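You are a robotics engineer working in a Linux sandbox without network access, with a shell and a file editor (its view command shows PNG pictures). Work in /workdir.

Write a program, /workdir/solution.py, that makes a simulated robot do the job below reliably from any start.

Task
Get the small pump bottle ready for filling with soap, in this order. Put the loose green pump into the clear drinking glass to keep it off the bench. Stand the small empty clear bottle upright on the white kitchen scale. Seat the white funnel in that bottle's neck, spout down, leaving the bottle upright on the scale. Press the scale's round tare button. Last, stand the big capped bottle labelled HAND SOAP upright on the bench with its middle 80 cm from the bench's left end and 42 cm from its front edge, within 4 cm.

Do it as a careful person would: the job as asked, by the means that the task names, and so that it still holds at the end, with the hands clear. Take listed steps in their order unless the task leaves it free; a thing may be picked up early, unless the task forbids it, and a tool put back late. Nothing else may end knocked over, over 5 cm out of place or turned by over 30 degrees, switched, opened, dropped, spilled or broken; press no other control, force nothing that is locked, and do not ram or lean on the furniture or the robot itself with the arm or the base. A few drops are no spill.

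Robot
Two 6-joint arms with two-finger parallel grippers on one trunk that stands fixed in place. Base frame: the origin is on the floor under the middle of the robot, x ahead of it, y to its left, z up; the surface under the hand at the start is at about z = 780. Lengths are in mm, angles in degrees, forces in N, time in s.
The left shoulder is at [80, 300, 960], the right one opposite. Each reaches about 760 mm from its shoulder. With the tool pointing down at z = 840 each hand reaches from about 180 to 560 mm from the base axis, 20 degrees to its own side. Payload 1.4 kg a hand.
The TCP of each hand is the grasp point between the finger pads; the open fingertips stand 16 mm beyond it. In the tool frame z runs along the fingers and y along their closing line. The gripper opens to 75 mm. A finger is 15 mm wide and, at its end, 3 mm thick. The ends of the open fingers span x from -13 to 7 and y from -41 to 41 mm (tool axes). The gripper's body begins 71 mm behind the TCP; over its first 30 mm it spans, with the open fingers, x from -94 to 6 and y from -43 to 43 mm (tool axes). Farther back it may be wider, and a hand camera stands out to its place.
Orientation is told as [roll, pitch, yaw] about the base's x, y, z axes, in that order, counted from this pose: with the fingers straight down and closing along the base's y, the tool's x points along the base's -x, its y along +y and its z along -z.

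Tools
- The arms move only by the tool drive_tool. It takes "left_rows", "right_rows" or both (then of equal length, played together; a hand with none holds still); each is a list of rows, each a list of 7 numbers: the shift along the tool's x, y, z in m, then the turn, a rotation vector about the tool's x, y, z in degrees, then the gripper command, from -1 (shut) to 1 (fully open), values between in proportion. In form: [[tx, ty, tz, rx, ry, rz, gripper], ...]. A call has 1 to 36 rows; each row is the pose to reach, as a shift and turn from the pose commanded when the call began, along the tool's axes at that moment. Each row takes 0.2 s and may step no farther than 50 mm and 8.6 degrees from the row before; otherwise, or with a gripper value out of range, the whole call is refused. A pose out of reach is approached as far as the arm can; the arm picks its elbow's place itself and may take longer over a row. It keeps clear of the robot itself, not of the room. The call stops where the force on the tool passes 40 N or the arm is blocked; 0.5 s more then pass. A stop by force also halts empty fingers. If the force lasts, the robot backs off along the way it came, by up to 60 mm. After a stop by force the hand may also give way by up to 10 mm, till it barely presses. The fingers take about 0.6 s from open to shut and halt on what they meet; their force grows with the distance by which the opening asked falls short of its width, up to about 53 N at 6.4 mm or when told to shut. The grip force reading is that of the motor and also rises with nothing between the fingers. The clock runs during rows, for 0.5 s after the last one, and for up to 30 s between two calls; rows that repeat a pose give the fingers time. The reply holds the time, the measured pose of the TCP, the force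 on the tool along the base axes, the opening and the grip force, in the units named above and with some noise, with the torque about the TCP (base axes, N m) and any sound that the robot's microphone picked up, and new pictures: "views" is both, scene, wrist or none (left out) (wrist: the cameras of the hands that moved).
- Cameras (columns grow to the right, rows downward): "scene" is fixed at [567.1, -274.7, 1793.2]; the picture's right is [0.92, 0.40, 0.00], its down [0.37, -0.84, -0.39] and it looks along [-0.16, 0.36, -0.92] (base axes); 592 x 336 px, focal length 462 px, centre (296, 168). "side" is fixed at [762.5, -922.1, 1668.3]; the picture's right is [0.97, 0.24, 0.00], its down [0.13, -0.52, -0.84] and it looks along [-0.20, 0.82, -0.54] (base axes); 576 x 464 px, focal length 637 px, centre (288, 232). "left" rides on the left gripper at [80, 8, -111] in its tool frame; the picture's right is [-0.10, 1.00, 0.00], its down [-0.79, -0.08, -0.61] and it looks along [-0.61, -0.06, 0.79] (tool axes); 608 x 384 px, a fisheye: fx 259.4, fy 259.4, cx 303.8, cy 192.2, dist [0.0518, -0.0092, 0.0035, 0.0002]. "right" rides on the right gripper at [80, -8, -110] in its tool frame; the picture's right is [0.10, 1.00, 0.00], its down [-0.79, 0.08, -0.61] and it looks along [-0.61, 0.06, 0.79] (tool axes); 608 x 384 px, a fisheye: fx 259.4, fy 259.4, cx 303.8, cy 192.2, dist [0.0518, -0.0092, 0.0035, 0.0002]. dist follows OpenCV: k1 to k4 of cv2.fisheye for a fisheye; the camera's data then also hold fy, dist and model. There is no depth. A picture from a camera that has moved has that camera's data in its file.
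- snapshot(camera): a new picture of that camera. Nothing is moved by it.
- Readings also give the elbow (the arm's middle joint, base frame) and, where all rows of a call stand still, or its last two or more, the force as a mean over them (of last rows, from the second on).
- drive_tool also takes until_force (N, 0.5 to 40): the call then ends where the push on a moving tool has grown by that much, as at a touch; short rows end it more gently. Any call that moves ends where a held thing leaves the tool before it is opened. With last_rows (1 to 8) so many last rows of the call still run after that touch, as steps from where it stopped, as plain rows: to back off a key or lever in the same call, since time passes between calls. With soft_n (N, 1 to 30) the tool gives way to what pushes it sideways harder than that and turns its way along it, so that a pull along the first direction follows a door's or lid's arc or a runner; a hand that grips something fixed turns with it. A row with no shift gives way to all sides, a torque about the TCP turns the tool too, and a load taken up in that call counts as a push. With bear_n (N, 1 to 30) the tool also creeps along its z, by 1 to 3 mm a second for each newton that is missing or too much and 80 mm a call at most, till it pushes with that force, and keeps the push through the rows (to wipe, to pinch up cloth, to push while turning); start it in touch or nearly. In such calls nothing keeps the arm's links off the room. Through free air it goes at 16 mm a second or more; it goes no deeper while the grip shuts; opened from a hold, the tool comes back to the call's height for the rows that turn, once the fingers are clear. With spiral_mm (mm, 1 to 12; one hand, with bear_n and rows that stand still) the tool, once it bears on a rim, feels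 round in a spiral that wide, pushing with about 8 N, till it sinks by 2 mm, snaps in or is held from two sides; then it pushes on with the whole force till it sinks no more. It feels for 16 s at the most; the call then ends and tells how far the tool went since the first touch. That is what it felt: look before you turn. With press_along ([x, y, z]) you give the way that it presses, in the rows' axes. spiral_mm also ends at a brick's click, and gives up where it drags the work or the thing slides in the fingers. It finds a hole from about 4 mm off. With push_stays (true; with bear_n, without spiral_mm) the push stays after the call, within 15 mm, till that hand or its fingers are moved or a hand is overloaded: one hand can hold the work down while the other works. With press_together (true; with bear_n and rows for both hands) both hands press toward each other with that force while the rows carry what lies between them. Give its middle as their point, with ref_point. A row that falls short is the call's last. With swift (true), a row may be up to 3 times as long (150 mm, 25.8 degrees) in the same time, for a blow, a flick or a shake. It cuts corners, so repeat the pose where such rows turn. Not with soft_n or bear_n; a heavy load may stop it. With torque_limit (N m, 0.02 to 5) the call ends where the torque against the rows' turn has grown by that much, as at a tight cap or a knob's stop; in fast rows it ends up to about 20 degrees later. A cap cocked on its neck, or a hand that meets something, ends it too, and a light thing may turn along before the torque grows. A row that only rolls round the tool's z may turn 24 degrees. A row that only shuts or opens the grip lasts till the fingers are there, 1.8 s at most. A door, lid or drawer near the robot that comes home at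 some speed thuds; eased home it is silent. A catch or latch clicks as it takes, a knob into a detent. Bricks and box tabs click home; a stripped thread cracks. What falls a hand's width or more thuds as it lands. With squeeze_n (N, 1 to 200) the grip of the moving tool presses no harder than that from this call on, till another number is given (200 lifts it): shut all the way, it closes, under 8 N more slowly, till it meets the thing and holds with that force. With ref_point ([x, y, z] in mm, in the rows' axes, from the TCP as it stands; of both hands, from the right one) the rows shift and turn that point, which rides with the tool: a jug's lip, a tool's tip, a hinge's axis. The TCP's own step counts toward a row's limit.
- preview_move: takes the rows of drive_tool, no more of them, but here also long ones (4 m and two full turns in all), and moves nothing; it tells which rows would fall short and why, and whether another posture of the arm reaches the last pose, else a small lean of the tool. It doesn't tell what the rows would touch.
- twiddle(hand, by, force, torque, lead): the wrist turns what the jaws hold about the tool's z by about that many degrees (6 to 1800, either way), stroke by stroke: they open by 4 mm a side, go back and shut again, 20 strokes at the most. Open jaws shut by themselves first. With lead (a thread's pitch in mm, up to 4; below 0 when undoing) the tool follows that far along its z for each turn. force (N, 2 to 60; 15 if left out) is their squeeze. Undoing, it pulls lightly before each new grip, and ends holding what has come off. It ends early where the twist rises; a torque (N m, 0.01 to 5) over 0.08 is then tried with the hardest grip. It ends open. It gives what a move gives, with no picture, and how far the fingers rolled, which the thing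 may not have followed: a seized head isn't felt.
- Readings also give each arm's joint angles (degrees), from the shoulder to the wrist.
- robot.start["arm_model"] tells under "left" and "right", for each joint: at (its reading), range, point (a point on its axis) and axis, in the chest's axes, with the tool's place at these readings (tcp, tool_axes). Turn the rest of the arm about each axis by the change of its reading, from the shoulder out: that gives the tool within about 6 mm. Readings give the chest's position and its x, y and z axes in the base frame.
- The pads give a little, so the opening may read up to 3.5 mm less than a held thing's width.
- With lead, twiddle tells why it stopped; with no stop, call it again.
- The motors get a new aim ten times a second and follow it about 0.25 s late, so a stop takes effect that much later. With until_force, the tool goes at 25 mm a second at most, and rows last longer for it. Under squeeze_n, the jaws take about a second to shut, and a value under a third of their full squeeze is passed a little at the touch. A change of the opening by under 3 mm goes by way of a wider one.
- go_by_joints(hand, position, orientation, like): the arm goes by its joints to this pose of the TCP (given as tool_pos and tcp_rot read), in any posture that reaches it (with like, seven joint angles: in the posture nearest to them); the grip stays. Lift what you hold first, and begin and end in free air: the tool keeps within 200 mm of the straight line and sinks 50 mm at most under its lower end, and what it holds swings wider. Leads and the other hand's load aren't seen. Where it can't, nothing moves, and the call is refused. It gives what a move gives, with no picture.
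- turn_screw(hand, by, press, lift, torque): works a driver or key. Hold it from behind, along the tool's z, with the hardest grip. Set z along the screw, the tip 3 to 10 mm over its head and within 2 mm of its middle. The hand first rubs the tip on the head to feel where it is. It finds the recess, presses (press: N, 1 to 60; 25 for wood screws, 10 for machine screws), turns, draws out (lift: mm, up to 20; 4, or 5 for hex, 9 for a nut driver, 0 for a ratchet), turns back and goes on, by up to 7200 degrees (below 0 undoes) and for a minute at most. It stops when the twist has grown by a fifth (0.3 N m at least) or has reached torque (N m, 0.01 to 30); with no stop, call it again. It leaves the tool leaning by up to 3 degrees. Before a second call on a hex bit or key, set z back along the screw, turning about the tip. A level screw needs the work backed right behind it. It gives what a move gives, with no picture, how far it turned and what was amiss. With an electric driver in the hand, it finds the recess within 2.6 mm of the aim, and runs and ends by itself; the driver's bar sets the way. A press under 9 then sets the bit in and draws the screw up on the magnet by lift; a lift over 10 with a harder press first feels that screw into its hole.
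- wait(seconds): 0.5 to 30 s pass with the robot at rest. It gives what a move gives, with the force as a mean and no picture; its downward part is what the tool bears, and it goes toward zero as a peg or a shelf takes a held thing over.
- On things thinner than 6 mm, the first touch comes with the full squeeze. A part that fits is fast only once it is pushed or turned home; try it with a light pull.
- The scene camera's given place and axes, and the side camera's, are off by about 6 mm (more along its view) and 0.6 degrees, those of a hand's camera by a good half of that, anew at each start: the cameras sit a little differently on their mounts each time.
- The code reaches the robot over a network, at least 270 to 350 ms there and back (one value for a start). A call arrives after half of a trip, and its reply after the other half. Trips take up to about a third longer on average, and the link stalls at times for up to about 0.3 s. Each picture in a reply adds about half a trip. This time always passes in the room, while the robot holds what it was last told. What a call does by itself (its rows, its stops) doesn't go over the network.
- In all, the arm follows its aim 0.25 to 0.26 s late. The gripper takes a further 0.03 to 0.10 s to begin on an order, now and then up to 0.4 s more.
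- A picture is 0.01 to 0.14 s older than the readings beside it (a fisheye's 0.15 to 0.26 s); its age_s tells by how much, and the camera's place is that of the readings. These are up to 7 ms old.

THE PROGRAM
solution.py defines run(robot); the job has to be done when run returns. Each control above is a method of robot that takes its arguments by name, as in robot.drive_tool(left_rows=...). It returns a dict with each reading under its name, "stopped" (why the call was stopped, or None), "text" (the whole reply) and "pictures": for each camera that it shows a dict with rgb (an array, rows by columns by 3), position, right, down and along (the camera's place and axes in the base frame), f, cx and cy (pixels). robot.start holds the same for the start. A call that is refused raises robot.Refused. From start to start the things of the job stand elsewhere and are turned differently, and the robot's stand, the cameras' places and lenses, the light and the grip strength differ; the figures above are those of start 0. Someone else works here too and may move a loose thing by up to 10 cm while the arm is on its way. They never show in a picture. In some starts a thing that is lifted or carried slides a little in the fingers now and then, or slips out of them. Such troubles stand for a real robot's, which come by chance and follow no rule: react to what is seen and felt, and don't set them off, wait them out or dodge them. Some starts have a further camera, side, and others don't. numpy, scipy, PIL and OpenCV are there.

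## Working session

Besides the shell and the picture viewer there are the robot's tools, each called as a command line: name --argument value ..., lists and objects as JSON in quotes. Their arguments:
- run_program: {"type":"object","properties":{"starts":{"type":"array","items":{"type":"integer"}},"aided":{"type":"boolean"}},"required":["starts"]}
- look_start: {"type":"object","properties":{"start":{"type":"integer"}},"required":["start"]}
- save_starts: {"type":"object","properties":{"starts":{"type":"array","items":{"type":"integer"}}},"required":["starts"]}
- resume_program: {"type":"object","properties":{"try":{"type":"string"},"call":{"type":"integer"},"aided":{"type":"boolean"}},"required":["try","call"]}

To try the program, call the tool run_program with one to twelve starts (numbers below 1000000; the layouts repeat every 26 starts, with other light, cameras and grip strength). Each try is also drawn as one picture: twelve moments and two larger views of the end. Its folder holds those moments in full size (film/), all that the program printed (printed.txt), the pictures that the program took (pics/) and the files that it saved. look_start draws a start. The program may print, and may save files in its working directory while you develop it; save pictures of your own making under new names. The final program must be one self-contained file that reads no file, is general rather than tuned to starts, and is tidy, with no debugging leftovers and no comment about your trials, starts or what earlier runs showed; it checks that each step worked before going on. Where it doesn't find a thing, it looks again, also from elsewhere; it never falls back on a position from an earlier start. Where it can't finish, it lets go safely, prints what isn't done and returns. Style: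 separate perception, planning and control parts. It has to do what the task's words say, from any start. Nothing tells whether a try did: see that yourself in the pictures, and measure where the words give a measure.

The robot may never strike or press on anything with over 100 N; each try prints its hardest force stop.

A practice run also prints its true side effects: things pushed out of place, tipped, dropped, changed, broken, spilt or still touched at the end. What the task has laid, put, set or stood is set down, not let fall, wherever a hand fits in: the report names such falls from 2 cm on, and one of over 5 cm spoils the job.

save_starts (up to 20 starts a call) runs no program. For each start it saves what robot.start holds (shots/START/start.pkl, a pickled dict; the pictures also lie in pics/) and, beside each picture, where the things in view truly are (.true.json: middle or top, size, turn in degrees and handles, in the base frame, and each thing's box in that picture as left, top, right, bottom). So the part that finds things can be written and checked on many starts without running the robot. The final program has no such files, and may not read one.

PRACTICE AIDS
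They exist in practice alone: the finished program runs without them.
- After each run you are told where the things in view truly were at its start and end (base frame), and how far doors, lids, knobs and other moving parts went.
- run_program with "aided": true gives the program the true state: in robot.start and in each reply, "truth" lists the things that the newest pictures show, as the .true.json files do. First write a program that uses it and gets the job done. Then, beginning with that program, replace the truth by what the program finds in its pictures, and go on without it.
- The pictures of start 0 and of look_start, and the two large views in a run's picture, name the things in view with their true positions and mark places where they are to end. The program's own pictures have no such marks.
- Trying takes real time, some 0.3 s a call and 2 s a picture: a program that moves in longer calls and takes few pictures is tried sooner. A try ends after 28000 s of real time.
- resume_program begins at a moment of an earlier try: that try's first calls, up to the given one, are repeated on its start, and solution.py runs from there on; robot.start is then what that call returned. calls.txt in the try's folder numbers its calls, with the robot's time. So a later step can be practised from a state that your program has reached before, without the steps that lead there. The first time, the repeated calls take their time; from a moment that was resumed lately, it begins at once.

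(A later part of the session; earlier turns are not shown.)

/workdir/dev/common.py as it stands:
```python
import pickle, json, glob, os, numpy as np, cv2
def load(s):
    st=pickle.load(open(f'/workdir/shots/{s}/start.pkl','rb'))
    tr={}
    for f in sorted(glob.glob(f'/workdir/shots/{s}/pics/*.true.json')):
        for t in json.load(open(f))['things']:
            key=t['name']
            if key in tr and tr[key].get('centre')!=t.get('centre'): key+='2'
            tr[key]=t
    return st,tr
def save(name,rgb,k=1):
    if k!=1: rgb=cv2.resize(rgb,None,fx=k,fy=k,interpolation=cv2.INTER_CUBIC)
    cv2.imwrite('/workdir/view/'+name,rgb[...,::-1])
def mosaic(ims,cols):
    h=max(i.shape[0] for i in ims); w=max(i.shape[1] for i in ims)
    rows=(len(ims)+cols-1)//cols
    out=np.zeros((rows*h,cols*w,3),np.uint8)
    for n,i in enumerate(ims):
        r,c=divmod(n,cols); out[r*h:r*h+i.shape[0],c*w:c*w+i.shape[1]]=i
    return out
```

```bash
cd /workdir; cat dev/edge0.py; cat shots/0/pics/000_scene.true.json | head -c 5000
```

```text
from cam0 import *
import copy
def rrect(hx,hy,r,step=6):
    P=[];N=[]
    for k,(sx,sy) in enumerate([(1,1),(-1,1),(-1,-1),(1,-1)]):
        c=np.array([sx*(hx-r),sy*(hy-r)])
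        if r>0:
            for a in (k+np.linspace(0,1,max(2,int(r*1.57/step)+1)))*np.pi/2:
                n=np.array([np.cos(a),np.sin(a)]);P.append(c+r*n);N.append(n)
    for s in (1,-1):
        for t in np.linspace(-(hy-r),hy-r,int(2*(hy-r)/step)+1)[1:-1]: P.append([s*hx,t]);N.append([s,0])
        for t in np.linspace(-(hx-r),hx-r,int(2*(hx-r)/step)+1)[1:-1]: P.append([t,s*hy]);N.append([0,s])
    z=np.zeros((len(P),1));return np.c_[P,z],np.c_[N,z]
def ring(r,n):
    N=circ([0,0,0],1,n);return N*r,N
def Rz(a): return Rot.from_euler('z',a,degrees=True).as_matrix()
def world(T):
    out=[];s=T['kitchen scale'];R=Rz(s['yaw']+90);c=np.array([*s['centre'][:2],798])
    P,N=rrect(110,85,20);out.append((P@R.T+c,N@R.T,0))
    P,N=rrect(12,30,0,4);out.append(((P+[-86,0,0])@R.T+c,N@R.T,1))
    P,N=ring(9,12);out.append(((P+[-86,-55,2.5])@R.T+c,N@R.T,1))
    P,N=ring(38.3,40);out.append((P+[*T['tumbler']['centre'][:2],871],N,2))
    P,N=ring(31.3,40);out.append((P+[*T['small funnel']['centre'][:2],852],N,3))
    P,N=ring(15.5,16);out.append((P+[*T['soap refill bottle']['centre'][:2],959],N,0))
    P=np.linspace([-260,-900,-18],[-260,500,-18],50);out.append((P@R.T+c,np.tile(R@[-1,0,0],(50,1)),4))
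    P=np.linspace([-240,520,-18],[450,520,-18],25);out.append((P@R.T+c,np.tile(R@[0,1,0],(25,1)),4))
    return np.vstack([o[0] for o in out]),np.vstack([o[1] for o in out]),np.concatenate([[o[2]]*len(o[0]) for o in out]),np.concatenate([[i]*len(o[0]) for i,o in enumerate(out)])
def moved(c,x,pivot):
    d=copy.copy(c);R=Rot.from_rotvec(x[3:6],degrees=True).as_matrix();d.R=R@c.R;d.t=pivot+R@(c.t-pivot)+x[:3];return d
def gmask(c):
    m=np.ones((384,608),np.uint8)
    cv2.fillPoly(m,[np.array([[215,0],[135,115],[232,245],[258,235],[258,105],[310,125],[355,125],[355,235],[380,245],[475,115],[400,0]])],0)
    m=m[::-1,::-1].copy();Y,X=np.mgrid[:384,:608];m[np.hypot(X-304,Y-192)>298]=0;m[:3]=m[-3:]=0
    return m
def responses(lg,uv,n,kind,W):
    o=np.arange(-W,W+.01,.5);q=(uv[:,None]+n[:,None]*o[None,:,None]).astype(np.float32)
    t=np.c_[-n[:,1],n[:,0]][:,None].astype(np.float32)
    pr=sum(cv2.remap(lg,(q+k*t)[...,0],(q+k*t)[...,1],cv2.INTER_LINEAR,borderMode=cv2.BORDER_REPLICATE) for k in(-1,0,1))/3
    d1=ndi.gaussian_filter1d(pr,1.6,axis=1,order=1)*2;d2=ndi.gaussian_filter1d(pr-pr.mean(1,keepdims=True),2,axis=1,order=2).mean(2)*8
    g=d1.mean(2)
    return o,np.choose(kind[:,None],[-g,g,d2,-d2,np.sqrt((d1**2).mean(2))])
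rng=np.random.default_rng(0)
def fit(c,pivot,W,sig=np.array([8,8,8,3,3,3.])):
    P,N,K,G=W;lg=np.log(c.rgb.astype(np.float32)+12);m=gmask(c);x=np.zeros(6)
    for it in range(5):
        d=moved(c,x,pivot);uv=d.proj(P);ij=np.round(uv).astype(int)
        ok=(ij[:,0]>=0)&(ij[:,0]<608)&(ij[:,1]>=0)&(ij[:,1]<384);ok[ok]=m[ij[ok,1],ij[ok,0]]>0
        p,uv=P[ok],uv[ok];t=d.proj(p+np.cross([0,0,1],N[ok]))-uv;n=np.c_[t[:,1],-t[:,0]];n/=np.linalg.norm(n,axis=1)[:,None]
        n*=np.sign(((d.proj(p+N[ok])-uv)*n).sum(1))[:,None]
        J=np.array([((moved(c,x+e*.01,pivot).proj(p)-uv)*n).sum(1)*100 for e in np.eye(6)]).T
        o,r=responses(lg,uv,n,K[ok],40 if it<2 else 6)
        if it<2:
            s=np.clip(r,0,None);s=s/(s+.06);mu=np.zeros(6);C=np.diag(sig**2)*(1 if it==0 else .1)
            for b in ((6,4,3,2,1.5,1) if it==0 else (2,1.5,1,.7)):
                sb=ndi.gaussian_filter1d(ndi.maximum_filter1d(s,int(2*b)*2+1,axis=1),b,axis=1)
                X=rng.multivariate_normal(mu,C,1500);k=np.clip(np.round((X@J.T+40)*2).astype(int),0,len(o)-1)
                sc=sb[np.arange(len(p)),k].sum(1)-.3*(((X+x)/sig)**2).sum(1);E=X[np.argsort(-sc)[:60]];mu=E.mean(0);C=np.cov(E.T)*1.5
            x=x+mu
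        else:
            k=np.argmax((r*np.exp(-o**2/8))[:,1:-1],1)+1;i=np.arange(len(p))
            for _ in range(2): k=np.clip(k+(r[i,k+1]>r[i,k])-(r[i,k-1]>r[i,k]),1,len(o)-2)
            a,b,e=r[i,k-1],r[i,k],r[i,k+1];y=o[k]+.5*np.clip(.5*(a-e)/(a-2*b+e-1e-9),-1,1);dx=np.zeros(6)
            for _ in range(6):
                w=np.clip(b,0,None)**2/(b*b+.03**2)/(1+((y-J@dx)/.8)**2)**2/.4**2
                H=J.T@(J*w[:,None])+np.diag(sig**-2.);dx=np.linalg.solve(H,J.T@(w*y)-x/sig**2)
            x=x+dx
    return x,np.linalg.inv(H),(y-J@dx),w*.16,G[ok],uv
{"time_s": 0.0, "things": [{"name": "green pump", "centre": [420.0, 15.0, 794.0], "size": [29.0, 28.0, 129.0], "yaw": 0.0, "tilt": 90, "foot_top_z": [779.0, 810.0], "box": [268, 188, 297, 239]}, {"name": "tumbler", "centre": [283.0, 107.0, 826.0], "size": [80.0, 78.0, 92.0], "yaw": -18.0, "tilt": 0, "foot_top_z": [780.0, 872.0], "box": [227, 127, 263, 173]}, {"name": "clear bottle", "centre": [546.0, 134.0, 844.0], "size": [49.0, 38.0, 128.0], "yaw": 62.0, "tilt": 0, "foot_top_z": [780.0, 908.0], "box": [345, 164, 370, 199]}, {"name": "kitchen scale pan", "top": [498.0, 280.0, 798.0], "size": [146.0, 140.0], "yaw": -90.0}, {"name": "small funnel", "centre": [607.0, -4.0, 816.0], "size": [65.0, 63.0, 72.0], "yaw": -61.0, "tilt": 0, "foot_top_z": [780.0, 852.0], "box": [347, 231, 378, 262]}, {"name": "kitchen scale tare button", "centre": [394.0, 225.0, 799.0], "handles": [[394.0, 225.0, 801.0]], "moves": "slides", "axis": [0.0, 0.0, -1.0], "now": -0.0, "shut_open": [0.0, 2.0], "box": [306, 129, 314, 136]}, {"name": "soap refill bottle", "centre": [701.0, 139.0, 868.0], "size": [68.0, 68.0, 176.0], "yaw": -89.0, "tilt": 0, "foot_top_z": [780.0, 956.0], "box": [404, 180, 449, 227]}, {"name": "bench", "top": [730.0,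 0.0, 780.0], "size": [1540.0, 500.0], "yaw": -90.0, "box": [144, 0, 592, 336]}, {"name": "kitchen scale", "centre": [480.0, 280.0, 789.0], "size": [170.0, 220.0, 18.0], "yaw": -90.0, "tilt": 0, "foot_top_z": [780.0, 798.0], "box": [299, 88, 402, 171]}, {"name": "mug", "centre": [570.0, -340.0, 827.0], "size": [116.0, 78.0, 95.0], "yaw": -115.0, "tilt": 0, "foot_top_z": [780.0, 875.0], "handles": [[547.0, -389.0, 835.0]]}, {"name": "mug", "centre": [550.0, -490.0, 827.0], "size": [116.0, 78.0, 95.0], "yaw": -75.0, "tilt": 0, "foot_top_z": [780.0, 875.0], "handles": [[564.0, -542.0, 835.0]]}, {"name": "green pump head", "centre": [415.0, -70.0, 792.0], "handles": [[420.0, -77.0, 794.0]], "moves": "slides", "axis": [0.0, 1.0, 0.0], "now": -0.0, "shut_open": [0.0, 11.0], "box": [257, 237, 274, 251]}, {"name": "refill bottle cap", "centre": [701.0, 139.0, 950.0], "size": [33.0, 32.0, 18.0], "yaw": -89.0, "tilt": 0, "foot_top_z": [941.0, 959.0], "box": [430, 178, 449, 196]}, {"name": "teaspoon", "centre": [760.0, -330.0, 787.0], "size": [140.0, 29.0, 14.0], "yaw": -6.0, "tilt": 0, "foot_top_z": [780.0, 794.0], "handles": [[741.0, -328.0, 787.0]]}, {"name": "face cloth", "centre": [651.0, 599.0, 783.0], "corners": [[805.0, 455.0, 783.0], [791.0, 757.0, 783.0], [488.0, 749.0, 783.0], [501.0, 447.0, 783.0]], "top_z": 785.0, "own_corners": [[488.0, 749.0, 783.0], [501.0, 447.0, 783.0], [805.0, 455.0, 783.0], [791.0, 757.0, 783.0]], "lies_open": 1.0, "box": [380, 0, 517, 119]}, {"name": "night light", "centre": [562.0, -666.0, 800.0], "size": [40.0, 46.0, 54.0], "yaw": 110.0, "tilt": 90, "foot_top_z": [780.0, 820.0]}]}
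```

View /workdir/start0/pics/000_side.png

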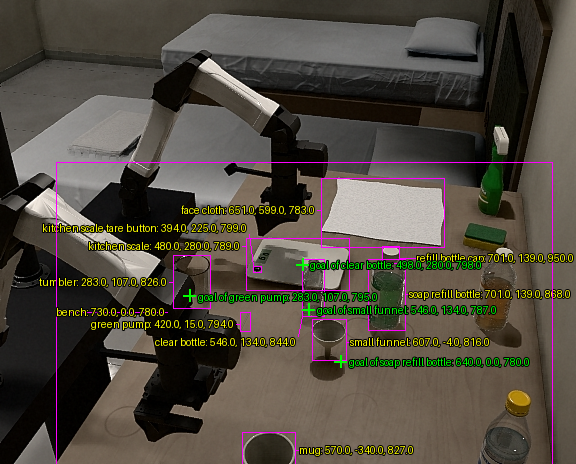

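```bash
cd /workdir/dev; cat > v1.py <<'E'
from common import *
ims=[]
for s in [0,1,2,3,4,5,6,7,8]:
    st,tr=load(s); ims.append(st['pictures']['scene']['rgb'])
save('m.png',mosaic(ims,3))
print([i.shape for i in ims])
import pickle
L=pickle.load(open('/workdir/runs/004_start0/log.pkl','rb'))
ims=[]
for e in L:
    r=e['reply'] if 'reply' in e else e
    for k,p in (r.get('pictures') or {}).items():
        if k in('left','right'): ims.append(p['rgb'][::-1,::-1]); print(e.get('tag'),k,end='; ')
print(len(ims))
save('m2.png',mosaic(ims[2:14],3))
print({k:(v if k!='rgb' else 0) for k,v in p.items()})
E
python v1.py; cat t8.py | head -80
```

```text
[(336, 592, 3), (336, 592, 3), (336, 592, 3), (336, 592, 3), (336, 592, 3), (336, 592, 3), (336, 592, 3), (336, 592, 3), (336, 592, 3)]
start right; start left;  left;  left;  right;  right;  right;  right;  right;  right;  right;  right;  right;  right;  right;  right;  left;  right;  right;  right; 20
{'position': array([ 374.9,  -70.9, 1157. ]), 'right': array([0.5888, 0.7626, 0.2679]), 'down': array([ 0.4606, -0.5889,  0.6642]), 'along': array([ 0.6643, -0.2677, -0.6979]), 'f': 259.4, 'cx': 303.8, 'cy': 192.2, 'fy': 259.4, 'dist': array([ 0.0518, -0.0092,  0.0035,  0.0002]), 'model': 'fisheye', 'age_s': 0.185, 'rgb': 0}
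from common import *
from cam0 import *
rows={}
for s in range(40):
    st,T=load(s);c=Cam(st['pictures']['scene'])
    for n in ('clear bottle','small funnel','tumbler'):
        u=c.proj(T[n]['centre']);rows.setdefault(n,[]).append(cv2.resize(cv2.getRectSubPix(c.rgb,(48,48),tuple(u)),None,fx=3,fy=3,interpolation=cv2.INTER_CUBIC))
save('a.png',mosaic(rows['clear bottle'][:39]+rows['small funnel'][:26]+rows['tumbler'][:26],13))
```

View /workdir/view/m.png

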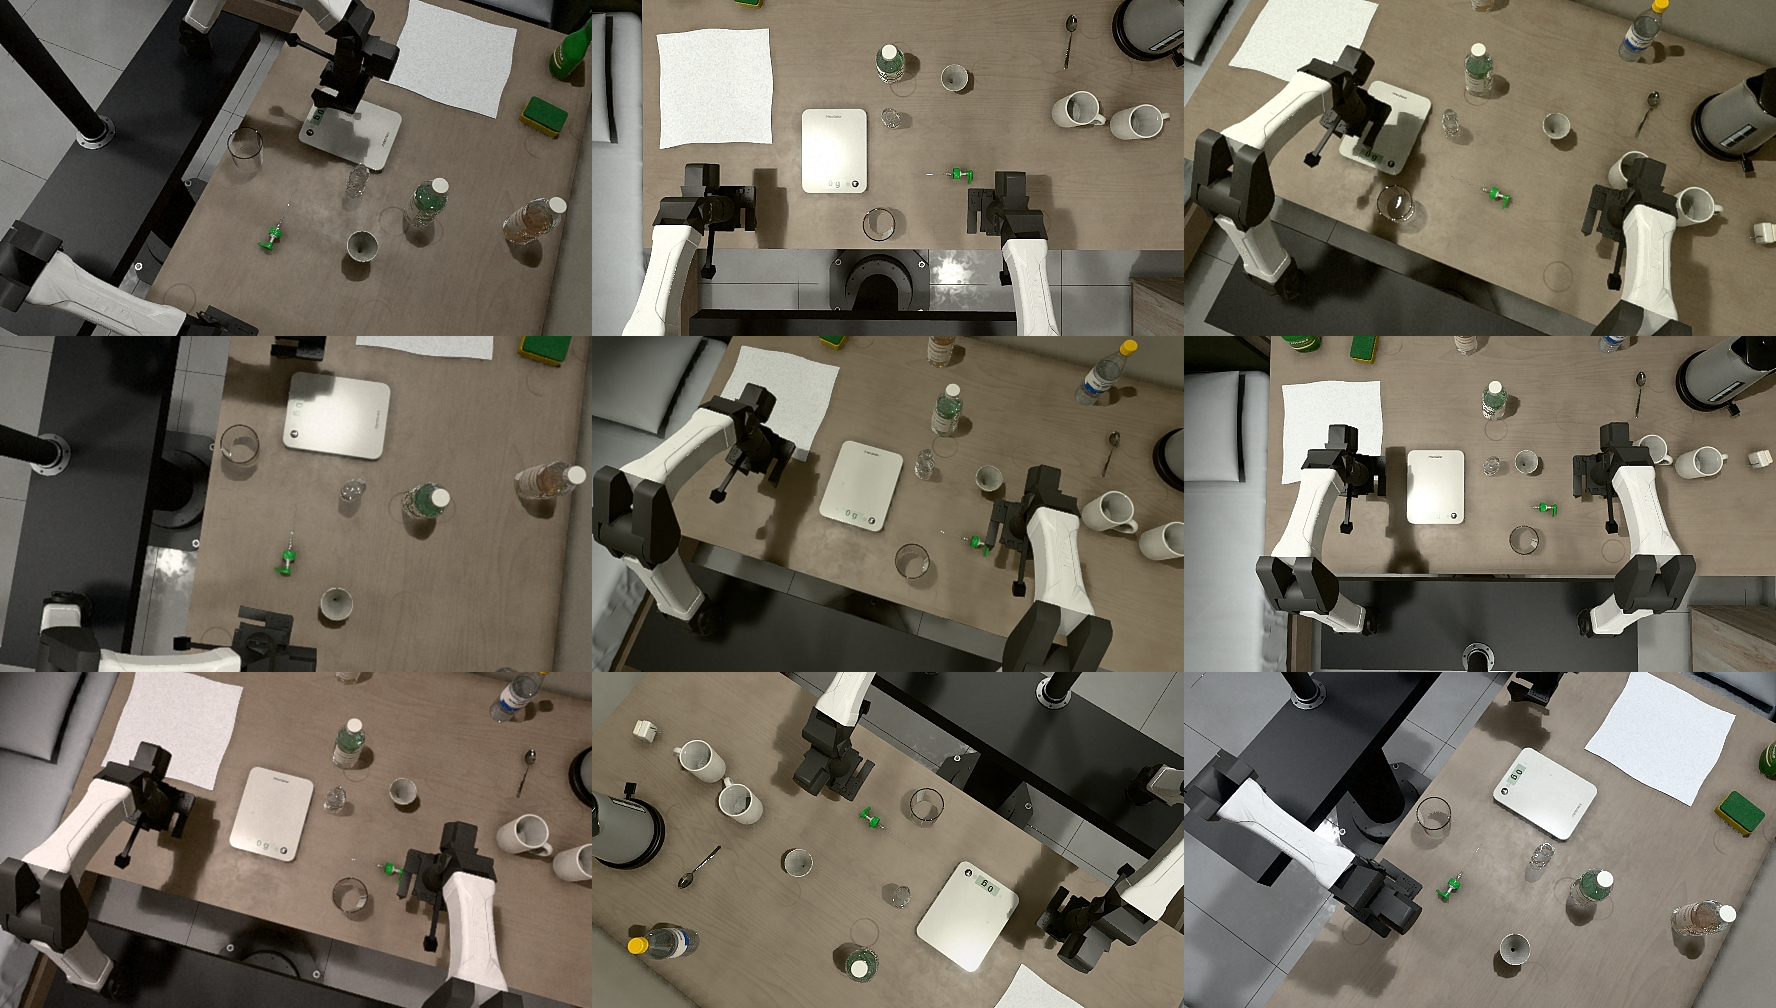

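View /workdir/view/m2.png

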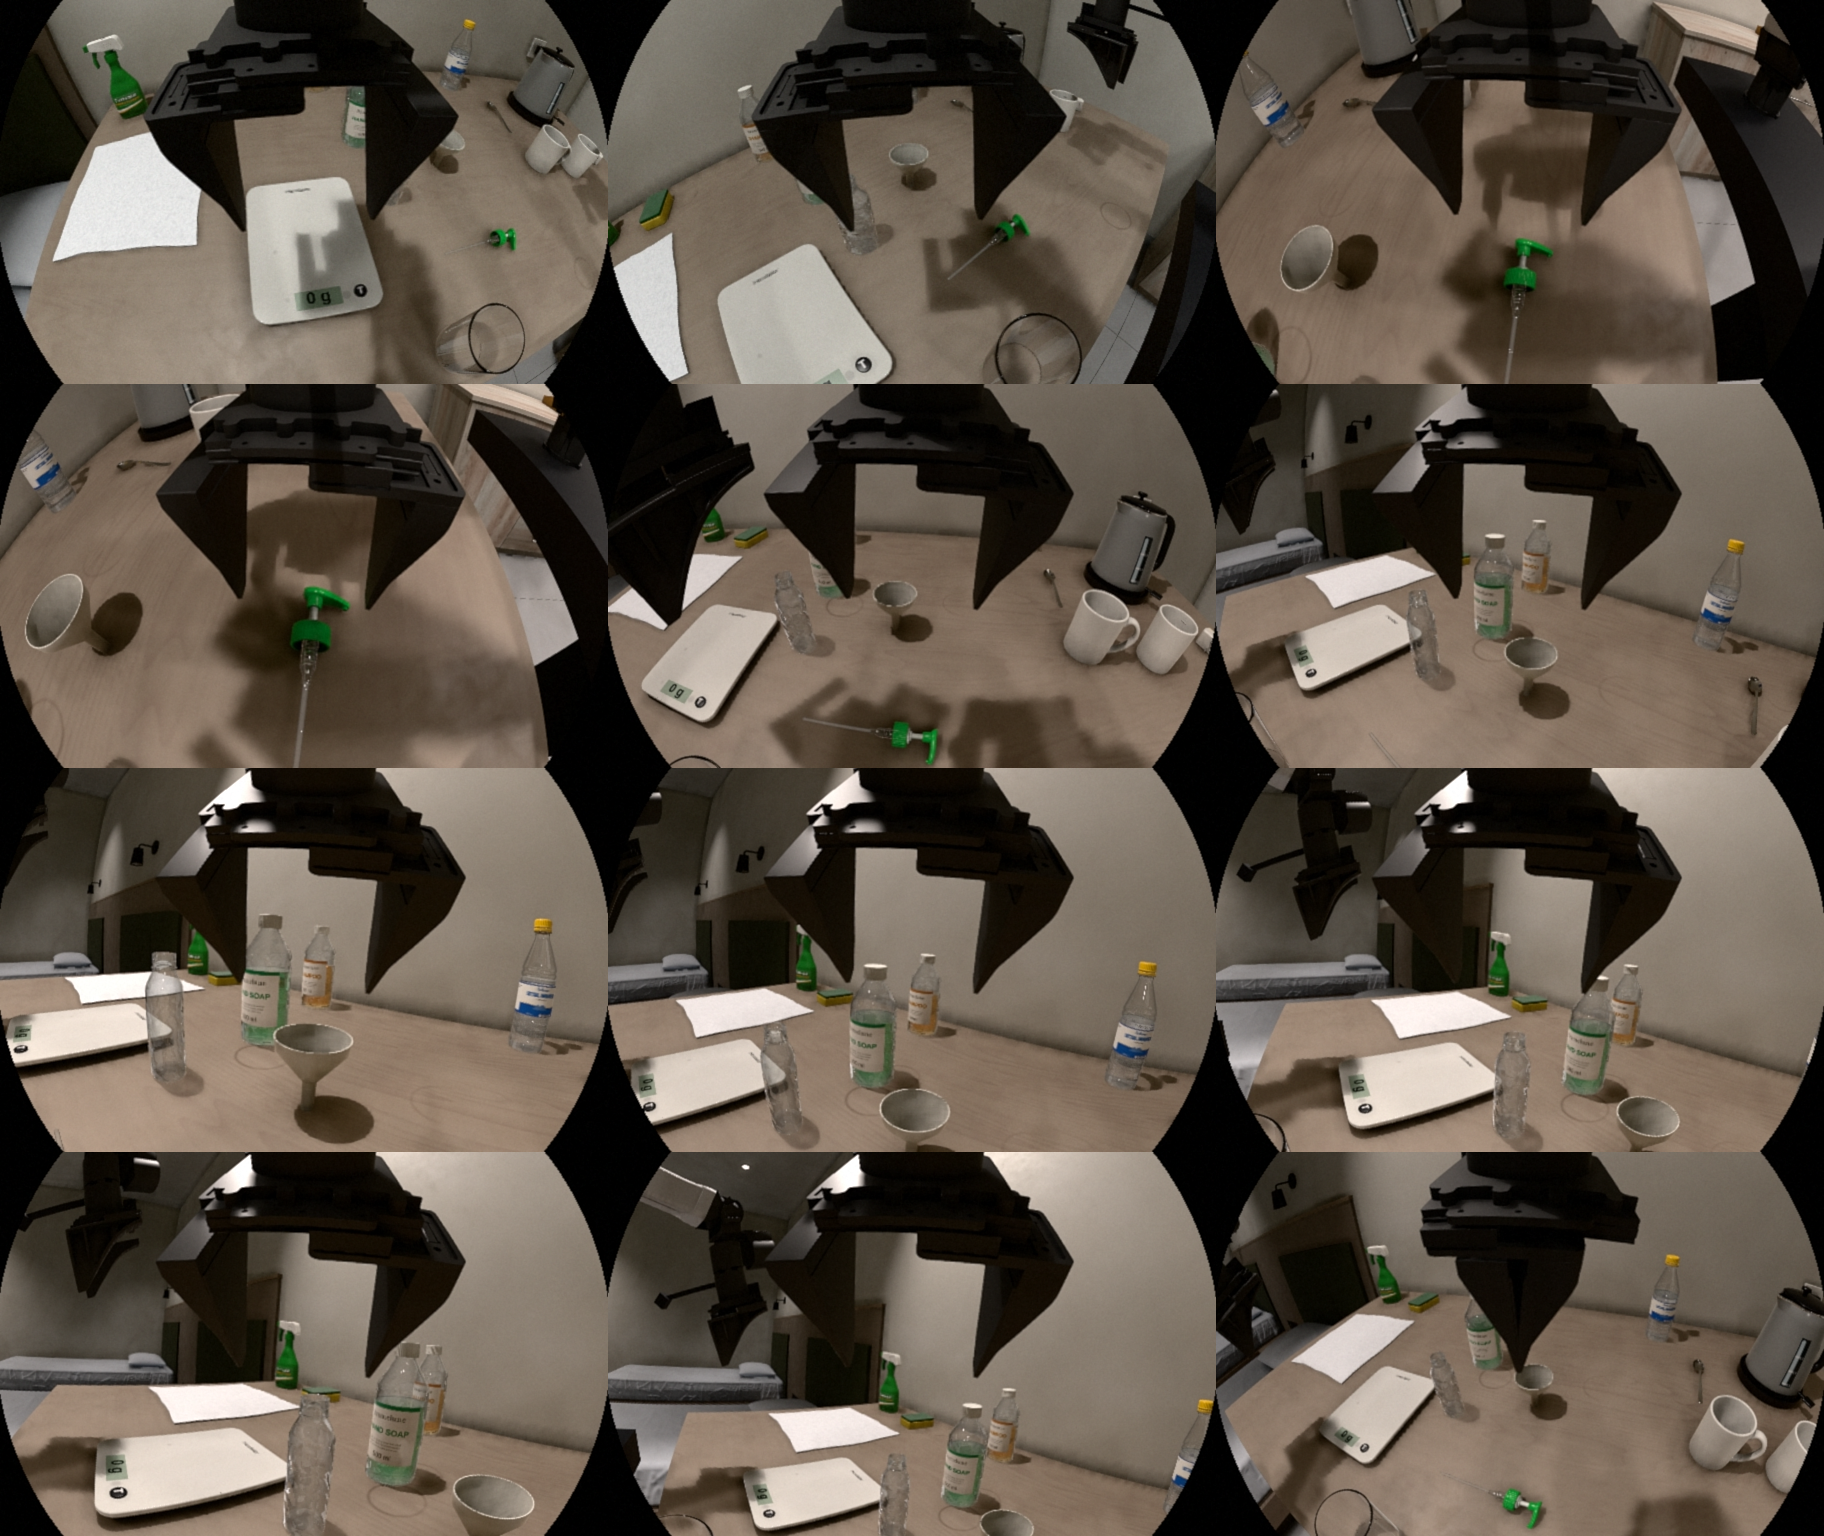

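```bash
cd /workdir/dev; cat > v2.py <<'E'
from common import *
st,tr=load(0)
for s in ('left','right'):
    for k,v in st['arm_model'][s].items(): print(s,k,v)
import pickle
L=pickle.load(open('/workdir/runs/004_start0/log.pkl','rb'))
ims=[]
for e in L:
    r=e['reply'] if 'reply' in e else e
    for k,p in (r.get('pictures') or {}).items():
        if k in('left','right'): ims.append(p['rgb'][::-1,::-1])
z=lambda i,x,y,w,h:cv2.resize(ims[i][y:y+h,x:x+w],None,fx=4,fy=4,interpolation=cv2.INTER_CUBIC)
save('m2.png',mosaic([z(5,260,195,110,185),z(8,120,170,110,185),z(8,260,190,110,185),z(11,260,195,110,185)],4))
print(L[0].keys(),L[3]['reply']['text'])
E
python v2.py; grep -n "flex\|grav" t*.py | head
```

```text
left at [0.27, 26.67, 0.0, 93.37, 59.84, 89.59, -0.3]
left range [[-148.0, 173.0], [-88.0, 118.0], [0.0, 0.0], [2.0, 175.0], [-88.0, 88.0], [2.0, 178.0], [-118.0, 118.0]]
left point [[60.0, 300.0, -40.9], [80.0, 299.9, 0.0], [80.0, 299.9, 0.0], [198.5, 299.3, 235.9], [440.6, 298.2, 165.2], [480.3, 298.0, 91.3], [440.8, 297.9, 55.9]]
left axis [[0.0, 0.0, -1.0], [0.0048, 1.0, 0.0], [0.0, 0.0, 0.0], [0.0048, 1.0, 0.0], [0.0048, 1.0, 0.0], [1.0, -0.0048, 0.002], [-0.002, 0.0072, 1.0]]
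left slides [False, False, False, False, False, False, False]
left tcp [397.1, 297.4, -75.2]
left tool_axes [[-0.9999, 0.0101, -0.0021], [0.0101, 0.9999, -0.0072], [0.002, -0.0072, -1.0]]
right at [-0.3, 26.75, 0.0, 93.42, 59.97, 90.3, -0.23]
right range [[-148.0, 173.0], [-88.0, 118.0], [0.0, 0.0], [2.0, 175.0], [-88.0, 88.0], [2.0, 178.0], [-118.0, 118.0]]
right point [[60.0, -300.0, -40.9], [80.0, -300.1, 0.0], [80.0, -300.1, 0.0], [198.8, -300.7, 235.8], [440.8, -302.0, 164.5], [480.1, -302.2, 90.4], [440.5, -302.2, 55.2]]
right axis [[0.0, 0.0, 1.0], [0.0053, 1.0, 0.0], [0.0, 0.0, 0.0], [0.0053, 1.0, 0.0], [0.0053, 1.0, 0.0], [-1.0, 0.0053, 0.0024], [-0.0024, -0.0053, -1.0]]
right slides [False, False, False, False, False, False, False]
right tcp [396.2, -302.8, -75.7]
right tool_axes [[-1.0, 0.0012, 0.0024], [0.0012, 1.0, -0.0053], [-0.0024, -0.0053, -1.0]]
dict_keys(['tag', 'reply']) time_s: 5.0
left_tool_pos: [395.0, 297.4, 1009.3]
left_tcp_rot: [-0.4, 0.0, -0.6]
left_wrist_force: [-7.5, 0.3, -4.5]
left_moment: [0.0, -0.06, -0.04]
left_width: 75.1
left_grasp_force: 0.1
left_joint angles: [0.3, 25.0, 0.0, 67.3, 87.7, 89.6, -0.3]
left_elbow: [192.2, 299.1, 1198.8]
left hand out of reach, approached as far as the arm can: row 1 (row 1: joint 4 at its end (1 is at the shoulder); short by 17.0 mm and 0.0 degrees)
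right_tool_pos: [396.8, -302.4, 1001.4]
right_tcp_rot: [-0.3, 0.6, -0.1]
right_wrist_force: [-2.2, -0.3, -2.4]
right_moment: [0.01, -0.03, 0.08]
right_width: 75.1
right_grasp_force: 0.1
right_joint angles: [-0.2, 25.7, 0.0, 68.1, 86.7, 90.3, -0.2]
right_elbow: [195.0, -300.9, 1198.0]
left joints allow a turn about the tool's z of: [120.0, -120.0]
chest position: [-0.0, -0.1, 959.9]
chest axes: [[1.0, 0.0, 0.0], [0.0, 1.0, 0.0], [0.0, 0.0, 1.0]]
t3.py:24:    go(np.concatenate([A,Js*Gq[:,None]],2),pr+[.5]*6,'grav')
t4.py:32:    go(np.concatenate([A,Js*Gq[:,None]],2),pr+[.5]*6,'grav')
t4.py:33:    go(np.concatenate([A,Js*np.tanh(Gq*3)[:,None]],2),pr+[.5]*6,'sgrav')
```

View /workdir/view/m2.png

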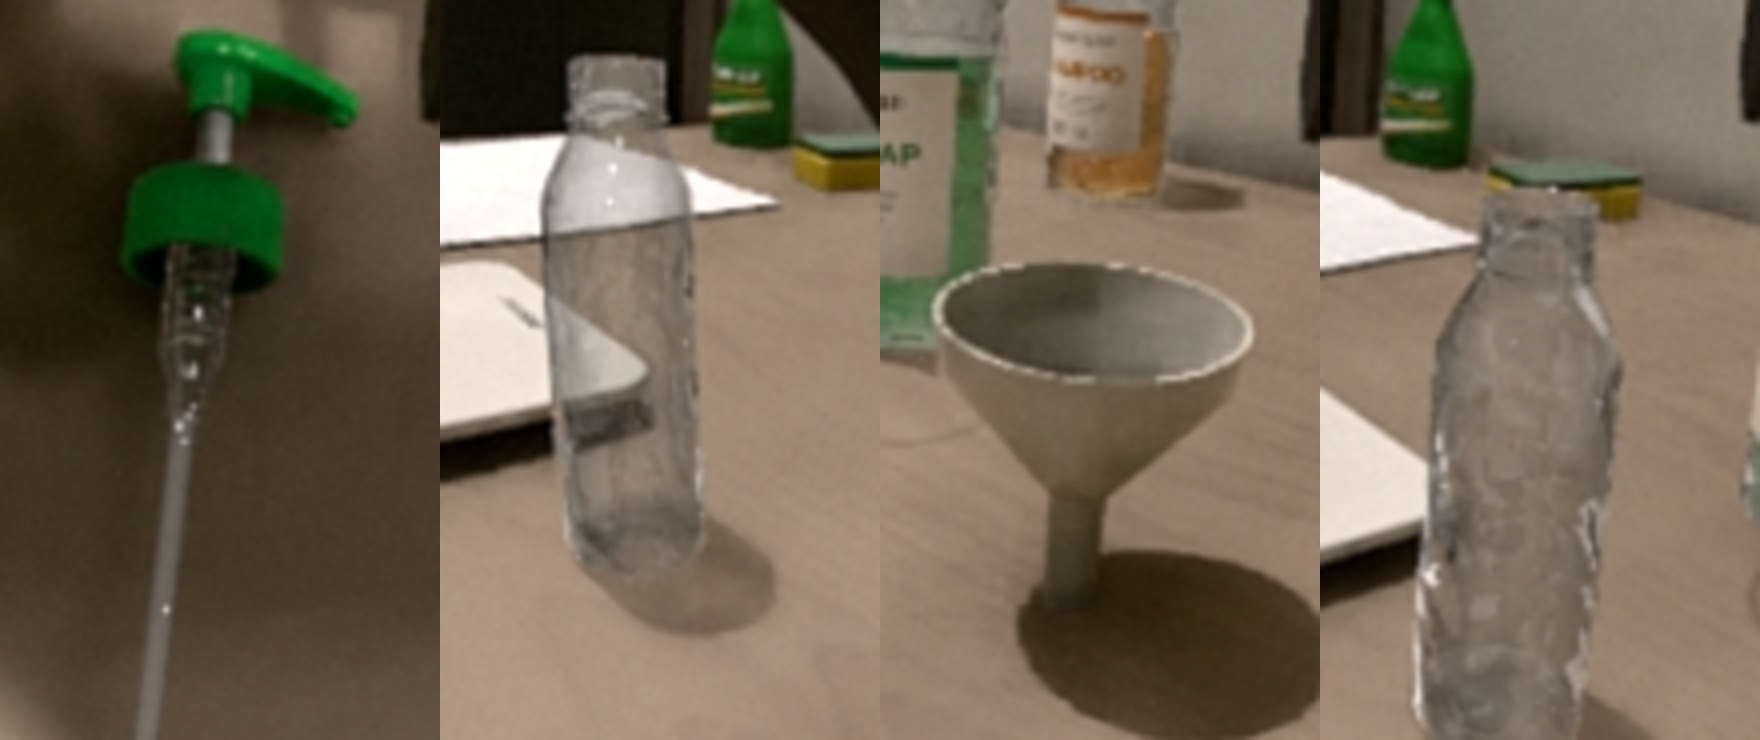

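```bash
cd /workdir/dev; cat t4.py; python t4.py 2>&1 | head -40
```

```text
from common import *
from edge0 import *
from lib0 import *
np.set_printoptions(suppress=True,precision=2,linewidth=200)
out=pickle.load(open('err.pkl','rb'));Wt=np.array([1,1,1,8,8,8.])
for (run,side),rows in out.items():
    L=pickle.load(open(f'/workdir/runs/{run}/log.pkl','rb'));T={t['name']:t for t in L[0]['reply']['truth']};W=world(T)
    kin=Kin(rows[0][-1],np.array([0,0,960.]));A=[];Js=[];Gq=[];Ls=[];Q=[];Tq=[];Ax=[]
    E=[e['reply'] for e in L[1:] if side in e['reply'].get('pictures',{})]
    for q,x,C,w,F,M,_ in rows:
        p,R,pts,axs=kin.fk(q,True);J=np.c_[np.cross(axs,p-pts)*np.pi/180,axs].T;cam=R@[80,0,-111]
        A.append(np.c_[J,np.block([[R,np.cross(R.T,-cam).T*np.pi/180],[0*R,R]])]);Js.append(J);Q.append(np.delete(q,2))
        ms=[(1,(pts[1]+pts[2])/2,1.2),(2,(pts[2]+pts[3])/2,.85),(3,pts[4],.45),(4,pts[5],.35),(5,p+R@[-44,0,-90],.6)]
        Gq.append([sum(axs[j]@np.cross(c-pts[j],[0,0,-9.8*m])/1000 for k,c,m in ms if k>=j) for j in range(6)])
        Tq.append(np.cross(axs,p-pts)@F/1000+axs@M)
        l=np.r_[np.eye(3),np.diff(pts,axis=0)[1:3]/260];Ls.append(np.r_[l.T,0*l.T])
        ax=np.eye(3)[:2];Ax.append(np.c_[np.cross(ax,p-pts[0])*np.pi/180,ax].T)
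    A,Js,Gq,Ls,Q,Tq,Ax=map(np.array,(A,Js,Gq,Ls,Q,Tq,Ax));Y=np.array([r[1] for r in rows]);pr=[3]*6+[3]*3+[.4]*3
    def go(A,pri,name=None):
        w=np.ones(len(A))
        for _ in range(10):
            AA=(A*Wt[:,None]*w[:,None,None]).reshape(-1,A.shape[2]);b=np.linalg.solve(AA.T@AA+np.diag(np.array(pri,float)**-2),AA.T@(Y*Wt*w[:,None]).ravel());r=Y-A@b
            w=1/(1+((r*Wt)**2).sum(1)/36)
        if name: print('  ',name,'res',r.std(0),'par',b if name=='off' else b[12:])
        return A@b
    for rep in range(2):
      for i,(r,x0) in enumerate(zip(E,go(A,pr))):
        c=Cam(r['pictures'][side]);t=np.array(r[side+'_tool_pos'])
        x,*_=fit(moved(c,x0,t),t+x0[:3],W,np.array([3,3,3,.7,.7,.7]))
        Y[i]=np.r_[x0[:3]+x[:3],(Rot.from_rotvec(x[3:],degrees=True)*Rot.from_rotvec(x0[3:],degrees=True)).as_rotvec(degrees=True)]
    print(run,side);res=Y-go(A,pr,'off')
    go(np.concatenate([A,Js*Gq[:,None]],2),pr+[.5]*6,'grav')
    go(np.concatenate([A,Js*np.tanh(Gq*3)[:,None]],2),pr+[.5]*6,'sgrav')
    go(np.concatenate([A,Ls,Ax],2),pr+[3]*5+[.5]*2,'len')
    go(np.concatenate([A,Js*np.sign(Tq)[:,None]],2),pr+[.5]*6,'fric')
    go(np.concatenate([A,Js*Gq[:,None],Js*np.tanh(Gq*3)[:,None],Js*np.sign(np.diff(Q,axis=0,prepend=Q[:1]))[:,None]],2),pr+[.5]*18,'all')
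    if (run,side)==('005_start3','right'):
        for q,g,r,dq in zip(Q,Gq,res,np.diff(Q,axis=0,prepend=Q[:1])): print(q.round(),g[1:4].round(1),Rz(-q[0])@r[:3],Rz(-q[0])@r[3:],round(dq[0]))
005_start3 right
   off res [0.89 1.75 1.79 0.16 0.07 0.15] par [ 0.18  0.9  -0.15  1.91  2.78  3.56  4.35 -1.23 -3.21 -0.25 -0.44  0.11]
   grav res [0.86 1.7  1.44 0.16 0.08 0.15] par [ 0.   -0.    0.58 -0.42 -0.21 -0.  ]
   sgrav res [0.88 1.73 1.79 0.16 0.06 0.16] par [ 0.    0.02 -0.    0.14 -0.11 -0.  ]
   len res [0.75 1.05 0.55 0.13 0.06 0.14] par [ 7.26 -0.68  0.98  0.97  0.92 -0.05 -0.89]
   fric res [0.86 1.74 1.73 0.16 0.07 0.13] par [ 0.05  0.05 -0.13  0.07  0.05  0.01]
   all res [0.83 1.34 1.4  0.15 0.09 0.14] par [ 0.   -0.    0.6  -0.38 -0.13 -0.    0.    0.03 -0.1   0.03  0.06 -0.   -0.14 -0.03 -0.02  0.01 -0.03 -0.06]
[ 63.  30.  69.  40. 126.  29.] [9.3 5.6 1.1] [ 2.79 -0.33 -1.51] [-0.13  0.09 -0.27] 0
[ 18. -14. 109.  44.  73. -15.] [3.8 5.6 1.2] [ 0.63  1.06 -0.08] [ 0.19 -0.11  0.02] -45
[ 20.  31.  52.  73.  71. -37.] [8.8 5.  0.8] [-0.02 -1.69  3.39] [-0.02 -0.01 -0.41] 2
[ 31.  -2. 100.  42.  71. -30.] [5.3 5.6 1.1] [-0.35 -1.86 -0.2 ] [-0.24  0.02 -0.06] 11
[  6.   8.  95.  46.  52. -35.] [6.4 5.4 0.9] [1.59 1.55 1.43] [0.23 0.11 0.14] -25
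[ 17.  -6. 111.  38.  72. -12.] [4.8 5.6 1.1] [ 1.58 -0.26  0.09] [ 0.21 -0.03 -0.08] 11
[ 25.   6. 102.  28.  58. -38.] [6.4 5.7 1.2] [ 0.55 -1.6   0.75] [-0.24  0.1  -0.04] 8
[ 50.  -2. 106.  37. 101.  18.] [5.3 5.7 1.1] [-0.49 -0.6  -1.21] [-0.06 -0.03 -0.08] 26
[ 52.  -0. 104.  37. 102.  19.] [5.6 5.7 1.1] [-0.68 -0.68 -0.79] [-0.04  0.03 -0.07] 2
[ 51.  -2. 105.  37. 102.  18.] [5.4 5.7 1.1] [-0.21  1.29 -1.24] [-0.07  0.01  0.18] -1
[ 51.  -2. 103.  40. 102.  18.] [5.4 5.6 1.1] [-0.68  1.13 -1.13] [-0.03  0.01  0.16] 0
[ 51.  -2. 105.  37. 102.  18.] [5.4 5.6 1.1] [-0.46  1.14 -1.26] [-0.06  0.04  0.13] 0
[ 49.  -1. 104.  37. 100.  16.] [5.5 5.7 1.1] [-0.33  1.61 -0.55] [-0.02  0.01  0.15] -2
[ 50.  -2. 105.  37. 101.  18.] [5.4 5.7 1.1] [-0.68 -0.84 -1.04] [-0.03  0.03 -0.07] 2
[35. 35. 50. 68. 96. 16.] [9.4 5.1 0.9] [1.88 3.91 3.83] [-0.01  0.02 -0.15] -15
[ 18.  22.  69.  56.  62. -33.] [8.1 5.4 1. ] [0.62 2.98 1.95] [-0.13 -0.    0.23] -18
[ 53.  18.  87.  35. 108.  21.] [8.  5.6 1.1] [-0.14  0.04 -0.79] [-0.09 -0.07  0.11] 35
[ 53.  10.  89.  38. 115.  14.] [7.  5.7 1.2] [ 0.16 -0.61 -1.15] [ 0.   -0.05 -0.05] 0
[ 52.  43.  40.  77. 113.  60.] [10.   4.9  0.7] [3.07 3.35 1.92] [-0.05 -0.1   0.1 ] -2
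[ 56.  22.  83.  34. 122.  17.] [8.4 5.6 1.1] [-0.52 -1.7  -1.21] [ 0.02 -0.17  0.13] 4
[ 14.  35.  49.  70.  65. -32.] [9.3 5.1 0.8] [0.02 1.63 3.68] [ 0.08 -0.01 -0.12] -43
[33. 27. 60. 68. 86. -0.] [8.5 5.1 0.8] [0.53 0.67 3.06] [-0.05  0.06 -0.23] 19
[ 43.   1. 100.  36.  85.  -4.] [5.8 5.7 1.2] [-1.37 -1.9   0.15] [-0.03  0.24 -0.18] 10
[ 28.  -4.  96.  58.  77. -30.] [4.8 5.4 1. ] [-0.05 -1.79  0.75] [ 0.1   0.03 -0.02] -15
[28. 31. 73. 32. 72. -5.] [9.5 5.7 1.2] [2.4  1.88 4.45] [-0.45  0.37  0.17] 0
[ 59.  26.  70.  61. 116.  39.] [8.4 5.2 0.8] [1.28 0.03 0.5 ] [-0.05  0.02 -0.14] 31
[ 20.   9.  98.  40.  70. -24.] [6.6 5.5 1. ] [ 1.56 -0.27  1.77] [ 0.14 -0.03  0.07] -39
[ 43.   5. 110.  18.  95.  -1.] [6.3 5.7 1.3] [-0.22 -0.93 -0.79] [0.   0.03 0.07] 23
005_start3 left
   off res [2.01 3.   3.88 0.18 0.14 0.21] par [ 0.04 -3.15  1.71 -4.13 -1.48  0.25  7.79 -7.24 -9.83 -0.21 -0.28  0.27]
   grav res [2.   2.97 2.48 0.19 0.16 0.19] par [ 0.    0.18 -0.22  0.41  0.38 -0.  ]
   sgrav res [1.61 2.9  3.88 0.2  0.16 0.17] par [ 0.   -0.08  0.05 -0.01  0.45 -0.  ]
   len res [0.91 1.13 0.75 0.12 0.14 0.2 ] par [-14.16   1.23  -0.7   -0.77  -3.89   0.28  -0.5 ]
```

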